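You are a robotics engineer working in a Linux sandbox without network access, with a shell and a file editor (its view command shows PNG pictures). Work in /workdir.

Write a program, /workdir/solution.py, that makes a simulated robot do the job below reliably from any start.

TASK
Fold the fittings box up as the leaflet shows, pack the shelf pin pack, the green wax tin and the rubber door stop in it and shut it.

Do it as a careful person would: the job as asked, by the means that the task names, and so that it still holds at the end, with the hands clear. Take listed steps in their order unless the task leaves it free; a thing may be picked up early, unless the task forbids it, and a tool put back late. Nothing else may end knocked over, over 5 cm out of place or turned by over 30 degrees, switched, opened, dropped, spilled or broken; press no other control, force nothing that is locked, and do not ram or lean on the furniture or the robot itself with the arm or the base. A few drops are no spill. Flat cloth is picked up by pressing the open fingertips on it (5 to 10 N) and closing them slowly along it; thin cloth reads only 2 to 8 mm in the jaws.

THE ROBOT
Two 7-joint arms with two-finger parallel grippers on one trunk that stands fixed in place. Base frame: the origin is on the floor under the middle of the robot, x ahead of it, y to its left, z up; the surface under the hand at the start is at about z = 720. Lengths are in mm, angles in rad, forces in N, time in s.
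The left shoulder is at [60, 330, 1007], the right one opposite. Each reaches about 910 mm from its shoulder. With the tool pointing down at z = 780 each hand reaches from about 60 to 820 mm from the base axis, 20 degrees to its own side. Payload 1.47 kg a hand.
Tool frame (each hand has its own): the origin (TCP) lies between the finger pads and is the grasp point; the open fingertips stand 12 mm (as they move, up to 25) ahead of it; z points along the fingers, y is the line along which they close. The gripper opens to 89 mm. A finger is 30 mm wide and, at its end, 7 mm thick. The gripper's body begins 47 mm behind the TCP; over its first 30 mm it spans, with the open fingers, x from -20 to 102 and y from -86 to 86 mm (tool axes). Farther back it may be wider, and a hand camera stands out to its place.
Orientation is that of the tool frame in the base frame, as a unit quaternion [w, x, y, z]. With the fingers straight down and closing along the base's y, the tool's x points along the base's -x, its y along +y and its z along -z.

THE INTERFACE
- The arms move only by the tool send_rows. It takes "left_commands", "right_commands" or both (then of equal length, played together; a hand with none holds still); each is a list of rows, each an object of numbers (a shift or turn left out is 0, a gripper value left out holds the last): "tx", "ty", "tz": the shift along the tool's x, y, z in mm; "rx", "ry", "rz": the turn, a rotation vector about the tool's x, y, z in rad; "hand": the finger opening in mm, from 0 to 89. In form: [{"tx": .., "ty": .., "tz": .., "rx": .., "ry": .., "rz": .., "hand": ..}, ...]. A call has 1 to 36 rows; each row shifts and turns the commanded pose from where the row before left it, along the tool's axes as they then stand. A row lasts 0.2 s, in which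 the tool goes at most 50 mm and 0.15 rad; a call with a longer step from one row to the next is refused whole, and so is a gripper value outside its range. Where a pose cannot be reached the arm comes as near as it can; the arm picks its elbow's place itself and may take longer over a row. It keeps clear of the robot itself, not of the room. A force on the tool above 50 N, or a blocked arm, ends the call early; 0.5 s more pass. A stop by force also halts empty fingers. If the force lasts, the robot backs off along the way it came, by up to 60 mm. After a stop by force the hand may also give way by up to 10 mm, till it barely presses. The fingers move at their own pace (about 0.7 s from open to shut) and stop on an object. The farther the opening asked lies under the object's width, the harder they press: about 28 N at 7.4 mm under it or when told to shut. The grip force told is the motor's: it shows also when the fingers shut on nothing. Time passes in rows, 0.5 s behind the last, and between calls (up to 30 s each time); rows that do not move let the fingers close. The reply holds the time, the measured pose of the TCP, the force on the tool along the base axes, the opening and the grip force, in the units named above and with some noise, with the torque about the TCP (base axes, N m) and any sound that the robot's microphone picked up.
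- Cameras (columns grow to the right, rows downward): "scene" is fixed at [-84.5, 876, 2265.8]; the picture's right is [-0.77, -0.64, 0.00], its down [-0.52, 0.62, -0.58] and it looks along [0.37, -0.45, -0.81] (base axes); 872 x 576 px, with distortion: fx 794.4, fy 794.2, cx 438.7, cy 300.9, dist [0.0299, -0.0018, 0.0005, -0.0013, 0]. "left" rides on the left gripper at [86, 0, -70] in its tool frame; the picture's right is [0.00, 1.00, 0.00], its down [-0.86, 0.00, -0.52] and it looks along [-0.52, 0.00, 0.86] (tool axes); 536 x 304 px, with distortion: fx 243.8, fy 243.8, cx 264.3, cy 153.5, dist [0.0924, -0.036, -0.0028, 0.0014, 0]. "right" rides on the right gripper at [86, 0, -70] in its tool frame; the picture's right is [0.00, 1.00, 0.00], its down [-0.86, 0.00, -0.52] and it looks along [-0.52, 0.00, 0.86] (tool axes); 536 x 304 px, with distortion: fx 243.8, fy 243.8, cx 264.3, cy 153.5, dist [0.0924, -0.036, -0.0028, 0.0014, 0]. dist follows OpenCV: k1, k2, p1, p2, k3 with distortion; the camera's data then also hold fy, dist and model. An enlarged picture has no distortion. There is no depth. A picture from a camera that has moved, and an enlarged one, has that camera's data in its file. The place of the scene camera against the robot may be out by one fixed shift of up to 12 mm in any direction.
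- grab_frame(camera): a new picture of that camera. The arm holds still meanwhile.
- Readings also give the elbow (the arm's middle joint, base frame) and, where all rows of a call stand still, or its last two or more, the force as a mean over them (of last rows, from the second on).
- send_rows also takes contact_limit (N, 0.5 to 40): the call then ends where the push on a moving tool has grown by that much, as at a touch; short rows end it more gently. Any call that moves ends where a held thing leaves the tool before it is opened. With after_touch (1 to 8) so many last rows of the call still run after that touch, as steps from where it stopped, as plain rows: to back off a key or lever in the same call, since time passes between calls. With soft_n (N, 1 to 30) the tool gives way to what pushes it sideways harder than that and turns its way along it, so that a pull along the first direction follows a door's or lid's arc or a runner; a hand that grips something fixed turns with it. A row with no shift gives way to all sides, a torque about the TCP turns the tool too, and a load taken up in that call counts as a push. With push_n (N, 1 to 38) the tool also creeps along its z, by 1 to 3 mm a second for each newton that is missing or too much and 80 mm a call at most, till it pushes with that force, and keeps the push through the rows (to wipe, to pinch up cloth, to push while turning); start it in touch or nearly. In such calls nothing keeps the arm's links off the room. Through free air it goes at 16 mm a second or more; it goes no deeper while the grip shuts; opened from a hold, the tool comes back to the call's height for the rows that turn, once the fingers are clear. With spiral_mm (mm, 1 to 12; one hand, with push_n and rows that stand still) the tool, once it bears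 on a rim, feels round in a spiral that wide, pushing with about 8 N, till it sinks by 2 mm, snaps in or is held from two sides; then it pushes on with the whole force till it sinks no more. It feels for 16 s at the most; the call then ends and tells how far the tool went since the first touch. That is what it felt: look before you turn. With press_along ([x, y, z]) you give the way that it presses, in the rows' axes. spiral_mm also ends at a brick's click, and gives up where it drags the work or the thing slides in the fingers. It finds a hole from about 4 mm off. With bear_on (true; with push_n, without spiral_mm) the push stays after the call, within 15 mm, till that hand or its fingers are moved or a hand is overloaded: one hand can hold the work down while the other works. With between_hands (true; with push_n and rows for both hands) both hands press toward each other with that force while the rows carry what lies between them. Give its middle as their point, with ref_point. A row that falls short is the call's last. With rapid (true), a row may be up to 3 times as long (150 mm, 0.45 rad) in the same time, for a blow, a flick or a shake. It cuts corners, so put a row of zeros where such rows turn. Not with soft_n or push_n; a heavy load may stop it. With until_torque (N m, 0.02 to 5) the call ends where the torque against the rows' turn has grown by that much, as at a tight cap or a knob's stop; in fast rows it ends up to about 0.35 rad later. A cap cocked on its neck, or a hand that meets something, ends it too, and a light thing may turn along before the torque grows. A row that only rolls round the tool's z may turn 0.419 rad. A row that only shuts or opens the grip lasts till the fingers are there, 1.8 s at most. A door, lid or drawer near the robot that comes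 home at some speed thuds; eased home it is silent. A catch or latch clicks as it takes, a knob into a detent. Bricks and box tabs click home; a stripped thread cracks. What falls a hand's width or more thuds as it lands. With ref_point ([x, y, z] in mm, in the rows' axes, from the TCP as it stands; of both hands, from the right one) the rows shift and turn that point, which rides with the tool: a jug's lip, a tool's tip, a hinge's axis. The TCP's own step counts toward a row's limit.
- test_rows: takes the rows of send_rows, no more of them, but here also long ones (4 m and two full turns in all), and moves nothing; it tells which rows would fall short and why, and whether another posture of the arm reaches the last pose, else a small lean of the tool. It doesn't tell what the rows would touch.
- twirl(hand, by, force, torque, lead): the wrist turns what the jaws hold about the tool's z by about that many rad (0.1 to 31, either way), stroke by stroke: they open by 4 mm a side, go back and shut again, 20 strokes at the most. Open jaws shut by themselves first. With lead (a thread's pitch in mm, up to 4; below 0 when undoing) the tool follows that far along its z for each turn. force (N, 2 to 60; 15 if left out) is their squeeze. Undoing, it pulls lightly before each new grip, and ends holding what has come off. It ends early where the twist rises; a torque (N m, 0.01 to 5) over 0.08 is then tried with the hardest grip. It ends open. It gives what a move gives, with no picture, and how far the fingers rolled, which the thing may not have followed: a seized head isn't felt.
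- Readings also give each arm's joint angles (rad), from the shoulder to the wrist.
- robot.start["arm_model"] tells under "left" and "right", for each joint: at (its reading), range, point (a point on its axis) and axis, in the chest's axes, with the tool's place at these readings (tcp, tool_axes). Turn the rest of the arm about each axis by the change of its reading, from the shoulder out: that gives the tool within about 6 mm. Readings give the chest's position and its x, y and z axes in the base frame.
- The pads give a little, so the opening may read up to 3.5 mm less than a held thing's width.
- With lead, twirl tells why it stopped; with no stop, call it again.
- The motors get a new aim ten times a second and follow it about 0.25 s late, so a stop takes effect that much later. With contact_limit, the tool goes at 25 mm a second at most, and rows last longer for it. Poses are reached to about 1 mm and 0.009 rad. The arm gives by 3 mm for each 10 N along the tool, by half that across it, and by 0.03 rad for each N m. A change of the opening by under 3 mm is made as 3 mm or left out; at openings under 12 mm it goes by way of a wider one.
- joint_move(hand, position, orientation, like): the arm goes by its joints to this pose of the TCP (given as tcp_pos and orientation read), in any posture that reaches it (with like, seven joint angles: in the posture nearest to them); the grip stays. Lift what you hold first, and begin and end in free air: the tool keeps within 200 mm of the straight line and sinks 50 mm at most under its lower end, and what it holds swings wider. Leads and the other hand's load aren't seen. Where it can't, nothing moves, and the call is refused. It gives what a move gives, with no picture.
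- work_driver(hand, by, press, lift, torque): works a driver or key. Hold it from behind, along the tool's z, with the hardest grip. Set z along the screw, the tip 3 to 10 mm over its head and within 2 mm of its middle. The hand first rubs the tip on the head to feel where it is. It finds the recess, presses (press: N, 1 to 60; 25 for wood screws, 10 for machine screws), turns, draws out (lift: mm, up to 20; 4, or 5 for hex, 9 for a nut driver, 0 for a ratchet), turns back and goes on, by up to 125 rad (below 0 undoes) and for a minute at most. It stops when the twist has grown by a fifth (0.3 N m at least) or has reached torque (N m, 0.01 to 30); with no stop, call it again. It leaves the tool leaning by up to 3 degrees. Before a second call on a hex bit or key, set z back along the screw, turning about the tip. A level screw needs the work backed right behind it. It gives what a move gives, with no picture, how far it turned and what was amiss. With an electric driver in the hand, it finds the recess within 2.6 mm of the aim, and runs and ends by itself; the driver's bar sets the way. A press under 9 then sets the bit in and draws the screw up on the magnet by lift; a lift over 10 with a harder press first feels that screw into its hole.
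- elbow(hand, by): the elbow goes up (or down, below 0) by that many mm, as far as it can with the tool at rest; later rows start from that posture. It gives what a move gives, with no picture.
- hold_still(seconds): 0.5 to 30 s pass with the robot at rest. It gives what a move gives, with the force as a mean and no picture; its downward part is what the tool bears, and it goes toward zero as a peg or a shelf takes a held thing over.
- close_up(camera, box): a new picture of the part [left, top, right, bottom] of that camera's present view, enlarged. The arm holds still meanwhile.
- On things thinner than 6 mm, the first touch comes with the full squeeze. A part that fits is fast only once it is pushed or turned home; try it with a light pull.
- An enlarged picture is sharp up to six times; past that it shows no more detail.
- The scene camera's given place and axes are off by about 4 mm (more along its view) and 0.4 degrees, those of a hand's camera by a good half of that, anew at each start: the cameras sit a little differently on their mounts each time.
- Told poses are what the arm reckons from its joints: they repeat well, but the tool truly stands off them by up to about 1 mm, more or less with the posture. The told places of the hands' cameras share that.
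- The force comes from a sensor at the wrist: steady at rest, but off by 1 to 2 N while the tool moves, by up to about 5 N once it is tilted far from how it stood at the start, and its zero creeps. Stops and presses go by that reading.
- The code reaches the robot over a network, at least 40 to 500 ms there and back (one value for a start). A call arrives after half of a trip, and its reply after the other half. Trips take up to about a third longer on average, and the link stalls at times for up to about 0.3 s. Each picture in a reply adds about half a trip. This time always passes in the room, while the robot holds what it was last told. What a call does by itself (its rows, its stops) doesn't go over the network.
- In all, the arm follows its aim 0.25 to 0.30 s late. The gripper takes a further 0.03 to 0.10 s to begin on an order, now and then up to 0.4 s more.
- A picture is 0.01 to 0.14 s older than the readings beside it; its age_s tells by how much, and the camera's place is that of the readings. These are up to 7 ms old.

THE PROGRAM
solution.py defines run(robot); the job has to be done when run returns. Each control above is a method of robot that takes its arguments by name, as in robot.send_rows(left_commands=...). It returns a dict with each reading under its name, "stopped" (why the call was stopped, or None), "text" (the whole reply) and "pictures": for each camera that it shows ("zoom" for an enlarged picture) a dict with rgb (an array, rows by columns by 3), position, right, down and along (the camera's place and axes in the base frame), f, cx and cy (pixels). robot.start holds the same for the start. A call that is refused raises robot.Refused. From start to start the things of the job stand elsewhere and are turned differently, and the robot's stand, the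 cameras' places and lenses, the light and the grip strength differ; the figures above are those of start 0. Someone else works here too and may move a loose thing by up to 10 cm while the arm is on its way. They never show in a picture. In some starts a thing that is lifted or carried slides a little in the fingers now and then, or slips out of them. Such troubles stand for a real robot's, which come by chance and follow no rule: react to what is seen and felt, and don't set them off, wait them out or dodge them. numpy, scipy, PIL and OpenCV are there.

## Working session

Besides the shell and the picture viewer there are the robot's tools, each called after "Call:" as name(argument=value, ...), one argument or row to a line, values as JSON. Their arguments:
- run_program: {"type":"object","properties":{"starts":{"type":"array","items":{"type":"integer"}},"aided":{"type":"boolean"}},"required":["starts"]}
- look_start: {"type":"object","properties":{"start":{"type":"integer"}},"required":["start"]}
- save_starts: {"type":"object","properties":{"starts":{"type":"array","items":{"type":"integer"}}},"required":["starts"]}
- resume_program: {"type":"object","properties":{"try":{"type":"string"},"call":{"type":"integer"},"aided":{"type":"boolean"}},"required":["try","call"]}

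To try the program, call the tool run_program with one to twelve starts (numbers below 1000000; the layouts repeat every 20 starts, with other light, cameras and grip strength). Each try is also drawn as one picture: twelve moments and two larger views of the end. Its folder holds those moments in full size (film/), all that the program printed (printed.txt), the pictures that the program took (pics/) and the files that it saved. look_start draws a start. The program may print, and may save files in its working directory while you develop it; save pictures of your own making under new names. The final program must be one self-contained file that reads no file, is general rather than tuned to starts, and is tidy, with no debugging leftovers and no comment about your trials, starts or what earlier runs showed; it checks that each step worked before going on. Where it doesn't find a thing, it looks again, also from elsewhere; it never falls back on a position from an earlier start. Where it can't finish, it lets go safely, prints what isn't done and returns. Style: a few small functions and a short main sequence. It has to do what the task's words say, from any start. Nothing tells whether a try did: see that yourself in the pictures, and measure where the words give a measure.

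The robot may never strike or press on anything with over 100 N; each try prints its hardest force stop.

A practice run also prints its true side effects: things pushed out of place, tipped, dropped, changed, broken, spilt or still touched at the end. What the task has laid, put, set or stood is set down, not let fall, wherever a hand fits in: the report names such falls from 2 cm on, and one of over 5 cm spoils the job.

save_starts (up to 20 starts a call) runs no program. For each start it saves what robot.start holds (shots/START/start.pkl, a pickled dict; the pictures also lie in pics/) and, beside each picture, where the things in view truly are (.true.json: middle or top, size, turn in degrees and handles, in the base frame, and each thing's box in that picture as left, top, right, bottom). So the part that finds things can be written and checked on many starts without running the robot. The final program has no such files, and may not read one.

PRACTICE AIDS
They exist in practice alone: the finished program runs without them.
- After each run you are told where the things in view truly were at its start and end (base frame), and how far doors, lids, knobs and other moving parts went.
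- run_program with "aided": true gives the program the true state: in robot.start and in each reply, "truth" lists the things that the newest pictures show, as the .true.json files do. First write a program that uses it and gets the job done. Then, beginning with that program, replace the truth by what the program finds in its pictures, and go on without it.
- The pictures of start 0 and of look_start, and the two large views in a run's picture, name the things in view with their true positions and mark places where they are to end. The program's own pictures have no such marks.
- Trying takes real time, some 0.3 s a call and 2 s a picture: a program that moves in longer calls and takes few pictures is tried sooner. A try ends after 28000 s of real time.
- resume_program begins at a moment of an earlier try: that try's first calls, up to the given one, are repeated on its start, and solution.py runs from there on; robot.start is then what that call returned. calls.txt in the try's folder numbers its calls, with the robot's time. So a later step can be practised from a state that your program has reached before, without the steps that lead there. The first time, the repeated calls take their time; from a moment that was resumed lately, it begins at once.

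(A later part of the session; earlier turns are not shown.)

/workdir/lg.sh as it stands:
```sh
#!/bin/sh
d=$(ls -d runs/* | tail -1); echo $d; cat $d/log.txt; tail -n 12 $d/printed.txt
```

```bash
cd /workdir && ./lg.sh | cut -c1-250; tail -2 $(ls -d runs/* | tail -1)/calls.txt; ls $(ls -d runs/* | tail -1)/pics
```

```text
runs/051_start1
55 L [-39.2 -69.7  48.6] F [-0.5 -0.8 27.6] w 0.0 g 21.0 R [30.  24.3 91. ] F [0.3 1.  1.7] w 0.0 g 22.3  [1] t 636.8 box [517.0, -20.0, 721.0] -180.0 0 | back_wall=90.6 front_wall=90.5 inner_wall=90.5 Llid_wing=87.5 Lside=89.6 lid=54.5 lid_flap=85.0
free L [ -39.1 -100.9   62.4] F [ 0.  -0.5  0. ] w 0.0 g 21.3 R [30.2 24.7 90.4] F [0.7 1.7 1. ] w 0.0 g 21.6  [3] t 640.1 box [517.0, -20.0, 721.0] -180.0 0 | front_wall=89.3
60 L [ -39.2 -101.1   62.3] F [-0.2 -0.4 -0.1] w 0.0 g 20.8 R [30.  20.4 85.2] F [0.6 0.7 1.5] w 0.0 g 22.2  [4] t 641.4 box [517.0, -19.0, 721.0] -180.0 0 | Lback_ear=90.1 lid=59.1
65 L [ -39.2 -101.    62.3] F [ 0.  -0.3 -0.2] w 0.0 g 21.5 R [30.  16.8 78.6] F [1.1 1.1 1.4] w 0.0 g 21.9  [5] t 642.7 box [517.0, -19.0, 721.0] -180.0 0 | lid=64.3
70 L [ -39.2 -101.    62.3] F [-0.1 -0.5 -0.1] w 0.0 g 20.9 R [29.9 13.7 72.8] F [0.4 1.4 1.1] w 0.0 g 22.4  [6] t 644.0 box [517.0, -19.0, 721.0] -180.0 0 | lid=69.0
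-75 L [-39.6 -80.9  62.5] F [-0.1 -0.8 -0.2] w 0.0 g 21.1 R [29.8 13.6 72.8] F [0.2 1.2 1.2] w 0.0 g 22.4  [7] t 646.3 box [517.0, -19.0, 721.0] -180.0 0 | 
-68 L [-39.2 -73.6  61.7] F [-0.1 -0.6  0.1] w 0.0 g 21.0 R [29.8 13.6 72.8] F [0.2 1.1 1.2] w 0.0 g 22.4  [8] t 647.8 box [517.0, -19.0, 721.0] -180.0 0 | lid_flap=93.6
-61 L [-39.6 -67.2  61.3] F [ 0.3 -1.1 -0.1] w 0.0 g 21.1 R [29.8 13.7 72.9] F [0.4 1.4 1.4] w 0.0 g 22.2  [9] t 649.3 box [517.0, -19.0, 721.0] -180.0 0 | lid_flap=105.0
73 L [-39.6 -67.5  57.8] F [ 0.3 -1.2 -0.3] w 0.0 g 21.2 R [29.7 12.1 68.9] F [1.4 1.9 1.5] w 0.0 g 21.5  [10] t 650.8 box [517.0, -19.0, 721.0] -180.0 0 | lid=72.0
76 L [-38.6 -68.5  55.3] F [ 0.3 -1.9 -0.6] w 0.0 g 21.1 R [29.9 11.  65.7] F [0.8 1.8 3.3] w 0.0 g 22.0  [11] t 652.3 box [517.0, -19.0, 721.0] -180.0 0 | lid=74.6
80 L [-39.3 -70.7  53.7] F [ 0.3 -3.1 -1.8] w 0.0 g 20.9 R [29.8 10.  61.4] F [1.4 4.2 7.5] w 0.0 g 21.1  [12] t 653.8 box [517.0, -19.0, 721.0] -180.0 0 | lid=78.6
away L [ -39.3 -106.5   64.4] F [ 0.  -0.5  0. ] w 0.0 g 21.1 R [30.5  9.  59.5] F [0.4 1.4 1.7] w 0.0 g 22.4  [13] t 656.3 box [517.0, -19.0, 721.0] -180.0 0 | lid=81.6 lid_flap=100.1
84 L [ -39.3 -106.4   64.6] F [ 0.  -0.5 -0.1] w 0.0 g 20.9 R [30.1  7.9 53.8] F [0.6 0.7 2.2] w 0.0 g 22.3  [14] t 657.8 box [517.0, -19.0, 721.0] -180.0 0 | lid=87.9
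87 L [ -39.3 -106.3   64.6] F [ 0.1 -0.4  0. ] w 0.0 g 21.4 R [30.2  7.9 49.5] F [0.7 0.8 2.4] w 0.0 g 21.9  [15] t 659.3 box [517.0, -19.0, 721.0] -180.0 0 | lid=92.4
90 L [ -39.1 -106.3   64.8] F [ 0.  -0.4  0. ] w 0.0 g 21.3 R [30.2  7.9 49.1] F [ 3.9  3.3 11.5] w 0.0 g 22.1  [16] t 660.8 box [517.0, -19.0, 721.0] -180.0 0 | 
92 L [ -39.  -106.3   64.8] F [ 0.  -0.3 -0.1] w 0.0 g 21.2 R [30.1  7.8 48.9] F [ 5.6  4.7 16.1] w 0.0 g 21.9  [17] t 662.0 box [517.0, -19.0, 721.0] -180.0 0 | 
10 L [ -39.  -106.3   64.9] F [ 0.  -0.4  0. ] w 0.0 g 20.9 R [29.9  7.6 49.2] F [ 5.5  4.9 21.3] w 0.0 g 21.9  [18] t 663.5 box [517.0, -19.0, 721.0] -180.0 0 | Rback_ear=90.7
20 L [ -38.9 -106.3   64.9] F [ 0.1 -0.4  0. ] w 0.0 g 21.2 R [29.9  7.6 49.1] F [ 4.6  4.8 29.7] w 0.0 g 21.4  [19] t 665.2 box [517.0, -19.0, 721.0] -180.0 0 | Lback_ear=91.4 lid_flap=100.7 Rback_ear=91.5
released L [ -39.3 -106.3   64.6] F [-0.1 -0.5 -0.2] w 0.0 g 21.1 R [30.1  7.9 51.5] F [0.5 1.3 1.3] w 0.0 g 22.1  [20] t 666.7 box [517.0, -19.0, 721.0] -180.0 0 | back_wall=90.0 Lback_ear=90.1 lid=90.8 lid_flap=100.0
released L [ -39.3 -106.3   64.6] F [ 0.1 -0.5  0.2] w 0.0 g 21.4 R [ 29.9   7.3 152. ] F [0.6 0.7 0.5] w 0.0 g 22.7  [21] t 669.2 box [517.0, -19.0, 721.0] -180.0 0 | back_wall=70.6 lid=59.4 Rback_ear=89.0
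later L [ -39.3 -106.3   64.6] F [ 0.1 -0.4 -0.1] w 0.0 g 21.5 R [ 30.1   7.3 151.7] F [0.4 0.5 1.2] w 0.0 g 22.7  [22] t 689.9 box [517.0, -19.0, 721.0] -180.0 0 | 
310 690.1 s close_up
311 690.3 s close_up
372_zoom.json
372_zoom.png
373_zoom.json
373_zoom.png
```

```bash
cd /workdir && ls && ls dev runs | head -150 && cat dev/arm.py
```

```text
__pycache__
dev
lg.sh
mk.sh
pics
runs
shots
solution.py
start0
view
dev:
arm.py
dbg.py
e1.py
e10.py
e11.py
e12.py
e13.py
e14.py
e15.py
e16.py
e17.py
e18.py
e19.py
e2.py
e3.py
e4.py
e5.py
e6.py
e7.py
e8.py
e9.py
fitk.py
fold.py
kin.py
lib0.py
vis.py

runs:
002_start1
003_start1
004_start1
005_start1
006_start1
007_start1
008_start1
009_start1
010_start1
011_start1
012_start1
013_start1
014_start1
015_start1
016_start1
017_start1
018_start1
019_start1
020_start1
021_start1
022_start1
023_start1
024_start1
025_start1
026_start1
027_start1
028_start1
029_start1
030_start1
031_start1
032_start1
033_start1
034_start1
035_start1
036_start1
037_start1
038_start1
039_start1
040_start1
041_start1
042_start1
043_start1
044_start1
045_start1
046_start1
047_start1
048_start1
049_start1
050_start1
051_start1
import re
import numpy as np
import cv2
from dataclasses import dataclass, replace
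from scipy.spatial.transform import Rotation

TABLE = 720.0
X, Y, Z = np.eye(3)
HANDS = ('left', 'right')
JOINT_STIFFNESS = np.array([1500., 1500., 1000., 1000., 1000., 800., 800.])   # N m / rad
TOOL_GIVE = np.diag([0.15, 0.15, 0.3])                                        # mm / N
ELBOW_OUT = [-0.7, 0.85, 0.9, 1.8, -0.7, 0.9]
PAD_WIDTH, PAD_THICK = 31.0, 7.0


class Trouble(Exception):
    """A step did not come off."""


def vec(*a):
    return np.array(a, float)


def unit(v):
    return np.asarray(v, float) / np.linalg.norm(v)


def turn(axis, degrees):
    return Rotation.from_rotvec(unit(axis) * np.radians(degrees)).as_matrix()


def sincos(degrees):
    return np.sin(np.radians(degrees)), np.cos(np.radians(degrees))


def wrap(degrees, middle=0.0):
    return (degrees - middle + 180.0) % 360.0 - 180.0 + middle


def finger_reach(gap):
    """How far the fingertips stand ahead of the TCP at this opening."""
    return np.sqrt(55.0 ** 2 - (gap / 2 - 9) ** 2) - 30.0


def tool_axes(heading, lean):
    """Fingers down, camera side toward heading, top leaning by lean (degrees toward x and y)."""
    upright = turn(Z, heading) @ np.diag([1., -1., -1.])
    return Rotation.from_rotvec(np.radians([-lean[1], lean[0], 0])).as_matrix() @ upright


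@dataclass
class Pose:
    tip: np.ndarray      # the point midway between the fingertips
    heading: float
    lean: np.ndarray
    gap: float

    @property
    def axes(self):
        return tool_axes(self.heading, self.lean)

    @property
    def tcp(self):
        return self.tip - self.axes[:, 2] * finger_reach(self.gap)

    def shifted(self, by):
        return replace(self, tip=self.tip + by)

    def toward(self, other, t):
        return Pose(*(a + (b - a) * t for a, b in zip(vars(self).values(), vars(other).values())))


class Arms:
    """Both arms, moved along ways of poses."""

    def __init__(self, robot):
        self.robot, self.last = robot, robot.start
        self.carrying = False
        self.model = MODEL or robot.start['arm_model']
        self.aim, self.zero = {}, {hand: np.zeros(3) for hand in HANDS}
        for hand in HANDS:
            self.resync(hand)

    def call(self, control, **arguments):
        reply = getattr(self.robot, control)(**arguments)
        if 'left_tcp_pos' in reply:
            self.last = reply
        return reply

    def heading(self, hand, degrees):
        """The same heading, in the range through which this wrist can roll."""
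        return wrap(degrees, 32.0 if hand == 'right' else -32.0)

    def measured(self, hand):
        w, x, y, z = self.last[hand + '_orientation']
        axes = Rotation.from_quat([x, y, z, w]).as_matrix()
        up, gap = -axes[:, 2], self.last[hand + '_opening']
        lean = up[:2] / max(np.hypot(*up[:2]), 1e-9) * np.degrees(np.arccos(min(up[2], 1.0)))
        ahead = tool_axes(0, lean).T @ axes[:, 0]
        heading = self.heading(hand, np.degrees(np.arctan2(-ahead[1], ahead[0])))
        return Pose(self.last[hand + '_tcp_pos'] + axes[:, 2] * finger_reach(gap), heading, lean, gap)

    def force(self, hand):
        return self.last[hand + '_wrist_force'] - self.zero[hand]

    def tare(self, hand, pose):
        """Come to rest at a pose in free air and take the force and the pose read there as true."""
        self.move({hand: [pose] * 3}, pace=10)
        self.zero[hand] = np.array(self.last[hand + '_wrist_force'])
        self.resync(hand)

    def resync(self, hand):
        now = self.measured(hand)
        gap = self.aim[hand].gap if hand in self.aim else now.gap
        self.aim[hand] = replace(now, gap=gap).shifted(now.axes[:, 2] * (finger_reach(gap) - finger_reach(now.gap)))

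    def kinematics(self, hand, joints):
        """The TCP, the tool's axes and the 6 x 7 Jacobian at these joint angles."""
        model = self.model[hand]
        moved, shift, points, axes = np.eye(3), np.zeros(3), [], []
        for angle, at, point, axis in zip(joints, model['at'], model['point'], model['axis']):
            points.append(moved @ point + shift)
            axes.append(moved @ axis)
            step = turn(axes[-1], np.degrees(angle - at))
            moved, shift = step @ moved, step @ (shift - points[-1]) + points[-1]
        tcp = moved @ model['tcp'] + shift
        jacobian = np.c_[np.cross(axes, tcp - np.array(points)), axes].T
        return tcp + self.last['chest position'], moved @ np.transpose(model['tool_axes']), jacobian

    def posture(self, hand, pose):
        """Joint angles for a pose, with the elbow out to the side, away from where the shoulder locks."""
        roll = np.radians(30 + (pose.heading if hand == 'left' else -pose.heading))
        joints, scale = vec(*ELBOW_OUT, roll), vec(300, 300, 300, 1, 1, 1)
        for _ in range(40):
            tcp, axes, jacobian = self.kinematics(hand, joints)
            miss = np.r_[pose.tcp - tcp, Rotation.from_matrix(pose.axes @ axes.T).as_rotvec()] / scale
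            joints += np.linalg.pinv(jacobian / scale[:, None], 1e-3) @ miss * min(1, 0.2 / (np.linalg.norm(miss) + 1e-9))
        return joints

    def give(self, hand):
        """The tool's shift for each newton that acts on it (3 x 3), in the present posture."""
        levers = self.kinematics(hand, self.last[hand + '_joint angles'])[2][:3]
        tool = self.aim[hand].axes
        return levers / JOINT_STIFFNESS @ levers.T / 1000 + tool @ TOOL_GIVE @ tool.T

    def pushing(self, hand, pose, force):
        """The pose to ask for so that the tool stands at pose while it pushes with force."""
        return pose.shifted(self.give(hand) @ force)

    def steps(self, hand, way, pace, spin):
        here, out = self.aim[hand], []
        for there in way:
            angle = Rotation.from_matrix(here.axes.T @ there.axes).magnitude()
            angle = max(angle, np.radians(abs(there.heading - here.heading)))
            n = int(max(np.linalg.norm(there.tcp - here.tcp) / pace, angle / spin, 0)) + 1
            out += [here.toward(there, (i + 1) / n) for i in range(n)]
            here = there
        return out

    def row(self, here, there):
        shift = here.axes.T @ (there.tcp - here.tcp)
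        spin = Rotation.from_matrix(here.axes.T @ there.axes).as_rotvec()
        return dict(zip(('tx', 'ty', 'tz', 'rx', 'ry', 'rz', 'hand'),
                        map(float, (*shift, *spin, np.clip(there.gap, 0, 89)))))

    def move(self, ways, pace=35.0, spin=0.125, **options):
        """Take each named hand through its poses. Returns why it was stopped, or None."""
        plans = {hand: self.steps(hand, way, pace, spin) for hand, way in ways.items()}
        while any(plans.values()):
            count = min(36, max(map(len, plans.values())))
            parts = {hand: (plan + [plan[-1] if plan else self.aim[hand]] * count)[:count] for hand, plan in plans.items()}
            rows = {hand + '_commands': [self.row(*pair) for pair in zip([self.aim[hand]] + part, part)]
                    for hand, part in parts.items()}
            stopped = self.call('send_rows', **rows, **options)['stopped']
            if stopped and 'left the tool' in stopped and not self.carrying:
                count = int(re.search(r'row (\d+)', stopped).group(1))
                self.recover({hand: part[count - 1] for hand, part in parts.items()})
            elif stopped:
                for hand in HANDS:
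                    self.resync(hand)
                return stopped
            else:
                for hand, part in parts.items():
                    self.aim[hand] = part[-1]
                    self.check_reached(hand)
            plans = {hand: plan[count:] for hand, plan in plans.items()}
        return None

    def settle(self, hand, pose):
        """Go to a pose in free air by the joints, with the elbow out to the side."""
        x, y, z, w = Rotation.from_matrix(pose.axes).as_quat()
        self.call('joint_move', hand=hand, position=pose.tcp.tolist(), orientation=[w, x, y, z],
                  like=self.posture(hand, pose).tolist())
        self.resync(hand)

    def recover(self, poses):
        """Card that slides off a finger stops the call and slackens both hands: take up the aims again."""
        self.aim.update(poses)
        aims = dict(self.aim)
        for hand in HANDS:
            self.resync(hand)
        for hand in sorted(HANDS, key=lambda hand: hand in poses):
            self.move({hand: [aims[hand]]}, pace=6)

    def check_reached(self, hand):
        is_at, aim = self.measured(hand), self.aim[hand]
        miss = is_at.tcp - aim.tcp - self.give(hand) @ self.force(hand)
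        if np.linalg.norm(miss) > 12 or Rotation.from_matrix(is_at.axes.T @ aim.axes).magnitude() > 0.1:
            self.resync(hand)
            raise Trouble(f'the {hand} hand cannot reach {aim.tip.round()}')
```

```bash
cd /workdir && cat dev/dbg.py dev/fold.py && cat mk.sh lg.sh
```

```text
# ---------------- development only ----------------
import json, pickle, os
_log = open('log.txt', 'w')
_print = print
def print(*a, **k): _print(*a, file=_log, flush=True, **k)
np.set_printoptions(precision=1, suppress=True, linewidth=220)
TRUTH = {}
NCALL = [0]
_call = Arms.call
def _note(r):
    for t in r.get('truth') or []: TRUTH[t['name']] = t
def call(self, control, **kw):
    r = _call(self, control, **kw); _note(r); NCALL[0] += 1
    if r.get('stopped'): print('STOP', r['stopped'])
    for l in r['text'].split('\n'):
        if re.search('sound|click|thud|heard|micro|crack|short', l) and 'truth' not in l: print('   >>', l[:300])
    return r
Arms.call = call
SHOWN = {}
def angles():
    out = []
    for k, t in sorted(TRUTH.items()):
        if 'now' in t and 'fittings' in k and abs(t['now'] - SHOWN.get(k, 0)) > 0.5:
            SHOWN[k] = t['now']
            out.append(f"{k[13:].replace('right ', 'R').replace('left ', 'L').replace(' ', '_')}={t['now']}")
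    return ' '.join(out)
def state(a, tag=''):
    t = TRUTH['fittings box']
    print(tag, f'[{NCALL[0]}] t', a.last['t'], 'box', t['centre'], t['yaw'], t['tilt'], '|', angles())
def rep(a, box, tag='', hands=HANDS):
    s = ''
    for h in hands:
        m = a.measured(h)
        s += f"{h[0].upper()} {box.local(m.tip)} F {box.axes.T @ a.force(h)} w {m.gap} g {a.last[h + '_grasp_force']} "
    state(a, f'{tag} {s}')
def scene_zoom(a, p, r=230):
    c = (a.robot.start.get('pictures') or {}).get('scene') or SCENE
    d = np.array(p) - c['position']; z = d @ c['along']
    u, v, k = c['f'] * (d @ c['right']) / z + c['cx'], c['f'] * (d @ c['down']) / z + c['cy'], c['f'] * r / z
    box = np.clip([u - 1.5 * k, v - k, u + 1.5 * k, v + k], 0, [872, 576, 872, 576])
    return a.call('close_up', camera='scene', box=[int(b) for b in box])
SCENE = {'position': [291.8, -829.3, 1334.7], 'right': [0.9293, -0.3693, 0.0], 'down': [-0.2001, -0.5035, -0.8405], 'along': [0.3104, 0.7811, -0.5418], 'f': 704.0, 'cx': 438.7, 'cy': 300.9}
MODEL = {'left': {'at': [0.68801, -0.26267, -0.24958, 2.12476, -0.0672, 1.27252, -2.67507], 'range': [[-3.05433, 3.05433], [-2.02458, 2.05949], [-3.05433, 3.05433], [-0.05236, 3.15905], [-3.05433, 3.05433], [-1.65806, 3.10669], [-3.05433, 3.05433]], 'point': [[60.0, 330.0, 0.0], [60.0, 330.0, 0.0], [1.2, 378.3, 282.9], [47.4, 357.1, 296.2], [362.5, 204.4, 269.4], [362.5, 204.4, 269.4], [430.3, 170.2, 172.4]], 'axis': [[0.0, 0.0, -1.0], [0.635, 0.7725, 0.0], [0.2006, -0.1649, -0.9657], [0.431, 0.9001, -0.0641], [-0.8537, 0.4298, 0.294], [0.4497, 0.8932, 0.0001], [0.0001, -0.0001, 1.0]], 'slides': [False, False, False, False, False, False, False], 'tcp': [430.3, 170.2, 22.6], 'tool_axes': [[-1.0, -0.0001, 0.0001], [-0.0001, 1.0, 0.0001], [-0.0001, 0.0001, -1.0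]]}, 'right': {'at': [1.47533, -0.43825, -0.86446, 2.01638, -0.33179, 1.42558, -2.43386], 'range': [[-3.05433, 3.05433], [-2.02458, 2.05949], [-3.05433, 3.05433], [-0.05236, 3.15905], [-3.05433, 3.05433], [-1.65806, 3.10669], [-3.05433, 3.05433]], 'point': [[60.0, -330.0, 0.0], [60.0, -330.0, 0.0], [48.1, -453.8, 265.3], [90.8, -426.9, 279.8], [372.5, -218.5, 303.7], [372.5, -218.5, 303.7], [430.4, -168.9, 207.0]], 'axis': [[0.0, 0.0, 1.0], [-0.9954, 0.0954, 0.0], [-0.0405, -0.4224, 0.9055], [-0.5804, 0.7476, 0.3228], [0.7513, 0.6445, -0.1418], [-0.651, 0.759, 0.0003], [0.0021, 0.0022, -1.0]], 'slides': [False, False, False, False, False, False, False], 'tcp': [430.7, -168.5, 57.2], 'tool_axes': [[-1.0, -0.0012, -0.0021], [-0.0012, 1.0, 0.0022], [0.0021, 0.0022, -1.0]]}}
def resume_sync(a):
    for h in HANDS:
        if np.linalg.norm(a.force(h)) > 4: a.aim[h] = a.pushing(h, a.aim[h], -a.force(h))
def probe(a, ways):
    rows = {h + '_commands': [a.row(p, q) for p, q in zip([a.aim[h]] + w, w)] for h, w in ways.items()}
    return a.robot.test_rows(**rows)['text']

def tbox():
    t = TRUTH['fittings box']
    return Box(*t['centre'][:2], t['yaw'])
def ang(n): return TRUTH['fittings box ' + n]['now']


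class Box:
    """Where the blank lies: the middle of its floor and the turn of its axes."""

    def __init__(self, x, y, yaw):
        self.origin, self.yaw, self.axes = vec(x, y, TABLE), yaw, turn(Z, yaw)

    def world(self, p):
        return self.origin + self.axes @ p

    def local(self, p):
        return self.axes.T @ (p - self.origin)


def stance(arms, hand, box, point, heading, lean=(0, 0), gap=0.0, by=(0, 0, 0)):
    """The pose, from the box's axes, that brings the spot `by` (tool axes, from the tips' middle) to point."""
    pose = Pose(box.world(vec(*point)), arms.heading(hand, heading + box.yaw), (box.axes @ vec(*lean, 0))[:2], gap)
    return pose.shifted(-pose.axes @ vec(*by))


def travel(arms, targets, height=110.0):
    """Up, across and down to the poses."""
    ways = {}
    for hand, there in targets.items():
        here = arms.aim[hand]
        top = max(TABLE + height, there.tip[2])
        ways[hand] = [here.shifted(Z * max(0, top - here.tip[2])), there.shifted(Z * (top - there.tip[2])), there]
    if arms.move(ways):
        raise Trouble('a hand met something on its way')


def bear(arms, hand, force):
    """Shift the aim of a hand that is in touch till it pushes with force."""
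    for _ in range(3):
        lacking = force + arms.force(hand)
        if np.linalg.norm(lacking) < 2.5:
            break
        arms.move({hand: [arms.pushing(hand, arms.aim[hand], lacking)] * 3}, pace=4)


def hold(arms, hand, box, point, heading, lean, press):
    pose = stance(arms, hand, box, (*point, 3)[:3], heading, lean)
    pose = pose.shifted(Z * (abs(pose.axes[2, :2]) @ (PAD_WIDTH / 2 - 2, PAD_THICK - 1)))
    travel(arms, {hand: pose.shifted(Z * 20)})
    arms.tare(hand, pose.shifted(Z * 5))
    arms.move({hand: [pose, *[arms.pushing(hand, pose, -min(press, 15) * Z)] * 3]}, pace=4)
    bear(arms, hand, -press * Z)


def release(arms, hand, height=60):
    at = replace(arms.measured(hand), gap=arms.aim[hand].gap)
    arms.move({hand: [at.shifted(Z * 1), at.shifted(Z * 4), at.shifted(Z * height)]}, pace=15)


def fold_panel(a, h, box, hinge, out, L, heading, upto, holder, N=15, f=3.5, log=False, squash=0):
    hinge, U = vec(*hinge, 0), box.axes @ vec(*out, 0)
    base = stance(a, h, box, hinge, heading).shifted(U * 5.5)
    def at(s, z, Fs=0, Fz=0): return a.pushing(h, base.shifted(U * s + Z * z), U * Fs + Z * Fz)
    travel(a, {h: at(L + 6, 20)})
    a.tare(h, at(L + 6, 5))
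    for z in (0, -2, -4):
        a.move({h: [at(L + 6, z, 0, -4)] * 3}, pace=4); rep(a, box, 'down')
        if a.force(h)[2] > 2: break
    base = base.shifted(Z * (a.measured(h).tip - base.tip)[2])
    held = a.aim[holder]
    a.move({h: [at(L, 0, -3, -3)]}, pace=2)
    a.move({h: [at(L, 0, -N, -2)] * 3, holder: [a.pushing(holder, held, U * N * 0.55)]}, pace=2); rep(a, box, 'press')
    for _ in range(3):
        lack = N - U @ a.force(h)
        if lack < 1.5: break
        base = base.shifted(-U * (U @ a.give(h) @ U) * lack)
        a.move({h: [at(L, 0, -N, -2)] * 3}, pace=2); rep(a, box, 'press')
    slack = U @ (a.measured(h).tip - base.tip) - L
    def way(t):
        s, c = sincos(t)
        k = np.clip((t - 42) / 25, 0, 1)
        n = np.clip((85 - t) / 40, 0, 1)
        ft = f * min(1, t / 15)
        if t < 90: p = (L * c + 1.5 * s, 1.5 + L * s - 1.5 * c - 9 * k)
        else: p = ((L - 9) * c + 1.5 * s, 1.5 + (L - 9) * s - 1.5 * c)
        return at(p[0] + slack * (1 - n * c), p[1] - slack * n * s, -N * n * c - ft * s, -N * n * s + ft * c)
    ts = [t for t in [5, 10, 15, 20, 28, 35, 45, 55, 65, 80, 90, 105, 120, 130, 140, 150, 160, 170] if t < upto - 2] + [upto]
    if log:
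        for t in ts:
            a.move({h: [way(t)] * 2, **({holder: [held]} if t == 55 else {})}, pace=3); rep(a, box, t)
    else:
        a.move({h: [way(t) for t in ts if t <= 45] + [way(45)]}, pace=3); rep(a, box, 45)
        a.move({h: [way(t) for t in ts if t > 45] + [way(upto)], holder: [held]}, pace=4); rep(a, box, upto)
    if squash:
        for _ in range(3):
            lack = squash - a.force(h)[2]
            if lack < 2.5: break
            a.move({h: [a.pushing(h, a.aim[h], -Z * lack)] * 3}, pace=3); rep(a, box, 'squash')
    if upto > 90: a.call('hold_still', seconds=4)
    back = [way(t) for t in range(int(upto), 84, -10)]
    if upto < 90: a.move({h: [at(L * 0.7 + slack, L * 0.6), at(L + 12, 15)]}, pace=8); rep(a, box, 'off')
    else: a.move({h: back + [at(25 + slack, L - 5), at(28 + slack, L + 20)]}, pace=8); rep(a, box, 'off')
    return base.tip[2] - TABLE


def shift_box(a, h, box, to, side):
    s, c = sincos(side)
    def grip(b, r, gap, up=0): return stance(a, h, b, (101.5 + r * c, 20, 1.5 + r * s + up), 90, (90 - side, 0), gap)
    travel(a, {h: grip(box, 70, 25)})
    a.tare(h, grip(box, 18, 25))
    a.move({h: [grip(box, 18, 12)] * 2 + [grip(box, 18, 0)] * 4}); rep(a, box, 'pinched')
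    n = 10
    mid = [Box(*(box.origin + (to.origin - box.origin) * i / n)[:2], box.yaw + wrap(to.yaw - box.yaw) * i / n) for i in range(1, n + 1)]
    a.move({h: [grip(b, 18, 0) for b in mid] + [grip(to, 18, 0)] * 2}, pace=10, spin=0.06); rep(a, to, 'moved')
    a.move({h: [grip(to, 18, 25)] * 4 + [grip(to, 80, 25)]}, pace=15); rep(a, to, 'let go')


def finger_shape(gap, side):
    """Corners of one finger in tool axes, from the point between the fingertips."""
    pad = [(x * 14, side * (gap / 2 + y), z) for x in (-1, 1) for y in (0, 6) for z in (0, -30)]
    return np.array(pad + [(x * 8, side * (gap / 2 + 13), -12) for x in (-1, 1)])


def fold_ear(a, h, box, sx, sy, heading, last_gap=12, log=False):
    root, inward, along = vec(sx * 101.5, sy * 73.5, 0), vec(-sx, 0, 0), vec(0, sy, 0)
    base = stance(a, h, box, (0, 0, 0), heading)
    tool = box.axes.T @ base.axes
    side = np.sign(tool[:, 1] @ inward)
    def way(t, z=14, off=0):
        gap = np.interp(t, [20, 75, 135], [0, 58, 50])
        st, ct = sincos(t)
        d, n = along * ct + inward * st, -along * st + inward * ct
        corners = (finger_shape(gap, side) if t > 0 else np.r_[finger_shape(0, 1), finger_shape(0, -1)]) @ tool.T
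        middle = tool[:, 1] * side * (gap / 2 + 3) * (t > 0)
        p = root + d * 36 - n * (1.5 + off + ((corners - middle) @ n).max()) - middle
        return replace(base.shifted(box.axes @ (p + Z * z)), gap=gap)
    def pinch(gap):
        return replace(base.shifted(box.axes @ (root - along * 30 + inward * (gap / 2 - 0.5) + Z * 14)), gap=gap)
    travel(a, {h: way(-50, z=70, off=4)})
    a.tare(h, way(-50, off=4))
    path = [way(t) for t in range(-45, 136, 15)] + [pinch(36), pinch(24), pinch(last_gap)]
    if log:
        for p in path: a.move({h: [p] * 2}, pace=8); rep(a, box, '', [h])
    else:
        a.move({h: path + path[-1:] * 2}, pace=8); rep(a, box, 'pinch', [h])
    a.move({h: [pinch(24), pinch(36)] + [way(t) for t in (135, 120, 105, 90, 80)] + [way(80, z=75)]}, pace=10); rep(a, box, 'off', [h])


def roll_front(a, h, box, heading, dz):
    U = box.axes @ -Y
    def leaned(y, z, lean, gap=0, push=0, down=0):
        """The pad edge of the outer fingertip at (y, z)."""
        s, c = sincos(lean)
        p = stance(a, h, box, (0, y + gap / 2 * c, z + dz + gap / 2 * s), heading, (0, -lean), gap)
        return a.pushing(h, p, -U * push - Z * down)
    def rising(t):
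        s, c = sincos(t)
        return leaned(-81.5 - 60 * c, 60 * s - 3, 33, 0, 4)
    def backing(t):
        s, c = sincos(t)
        return leaned(-76.5 - 20 * c - 1.5 * s, 1.5 + 20 * s - 1.5 * c, 45, 85, 6)
    def over(b):
        sh, ch = sincos(b / 2); s, c = sincos(b)
        y, z = 1.5 + 6.8 * sh + 32 * s - 1.5 * c, 46.5 + 6.8 * ch + 32 * c + 1.5 * s
        zo = np.interp(b, [90, 120, 150, 180], [20, 19, 16, 14.5])
        return leaned(-78, zo, np.degrees(np.arctan2(z - zo, y)), np.hypot(z - zo, y), 7, np.interp(b, [70, 90, 180], [0, 4, 0]))
    a.move({h: [leaned(-183, 6, 33)]}, pace=15)
    a.move({h: [leaned(-155, 6, 33)] + [rising(t) for t in range(12, 91, 13)]}, pace=5); rep(a, box, 'rising', [h])
    path = [('a', leaned(-74, 60, 20, 0, 3)), ('b', leaned(-74, 59, 0, 0, 3)), (12, leaned(-74, 53, 0, 0, 1, 12)), (20, leaned(-74, 50, 0, 0, 1, 20)), (28, leaned(-74, 48, 0, 0, 1, 28)), (34, leaned(-74, 48, 0, 0, 1, 34))]
    for t, p in path:
        a.move({h: [p] * 2}, pace=3, spin=0.06); rep(a, box, t, [h])
    a.move({h: [leaned(-74, 53, 0), leaned(-76, 62, 0), leaned(-90, 80, 0), leaned(-125, 80, 25, 85), leaned(-125, 35, 45, 85)]}, pace=8); rep(a, box, 'back', [h])
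    def closing(y, z, lean, up=0):
        """The pad edge of the inner fingertip at (y, z), the outer pad on the front wall."""
        s, c = sincos(lean)
        gap = max(0, (y + 78) * c + (z - (48 if lean < 0 else z)) * s)
        return leaned(y - gap * c, z - gap * s, lean, gap, 2, -up)
    for t, p in [('low', leaned(-108, 17, 45, 85))] + [(t, backing(t)) for t in (55, 75, 90)] + [(f'b{b}', over(b)) for b in (70, 90, 105, 120, 135)] + [('c1', closing(-51, 20, 5)), ('c2', closing(-55, 18, -6)), ('c3', closing(-60, 18, -8, 3)), ('c4', closing(-65, 18, -8, 6)), ('c5', closing(-70, 18, -8, 6))]:
        a.move({h: [p] * 2}, pace=4, spin=0.06); rep(a, box, t, [h])
    a.move({h: [replace(p, gap=0)] * 5}); rep(a, box, 'squeeze', [h])
    a.call('close_up', camera=h, box=[130, 100, 400, 304])
    a.move({h: [leaned(-73, 16, 0, 0, 0, 15)] * 3}, pace=2); rep(a, box, 'pull', [h])
    a.move({h: [stance(a, h, box, (0, -73, 16), heading, gap=30)] * 3 + [stance(a, h, box, (0, -73, 100), heading, gap=30)]}, pace=8); rep(a, box, 'off', [h])


#!/bin/sh
cat dev/arm.py dev/dbg.py dev/fold.py dev/$1.py > solution.py && python3 -m py_compile solution.py
#!/bin/sh
d=$(ls -d runs/* | tail -1); echo $d; cat $d/log.txt; tail -n 12 $d/printed.txt
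```

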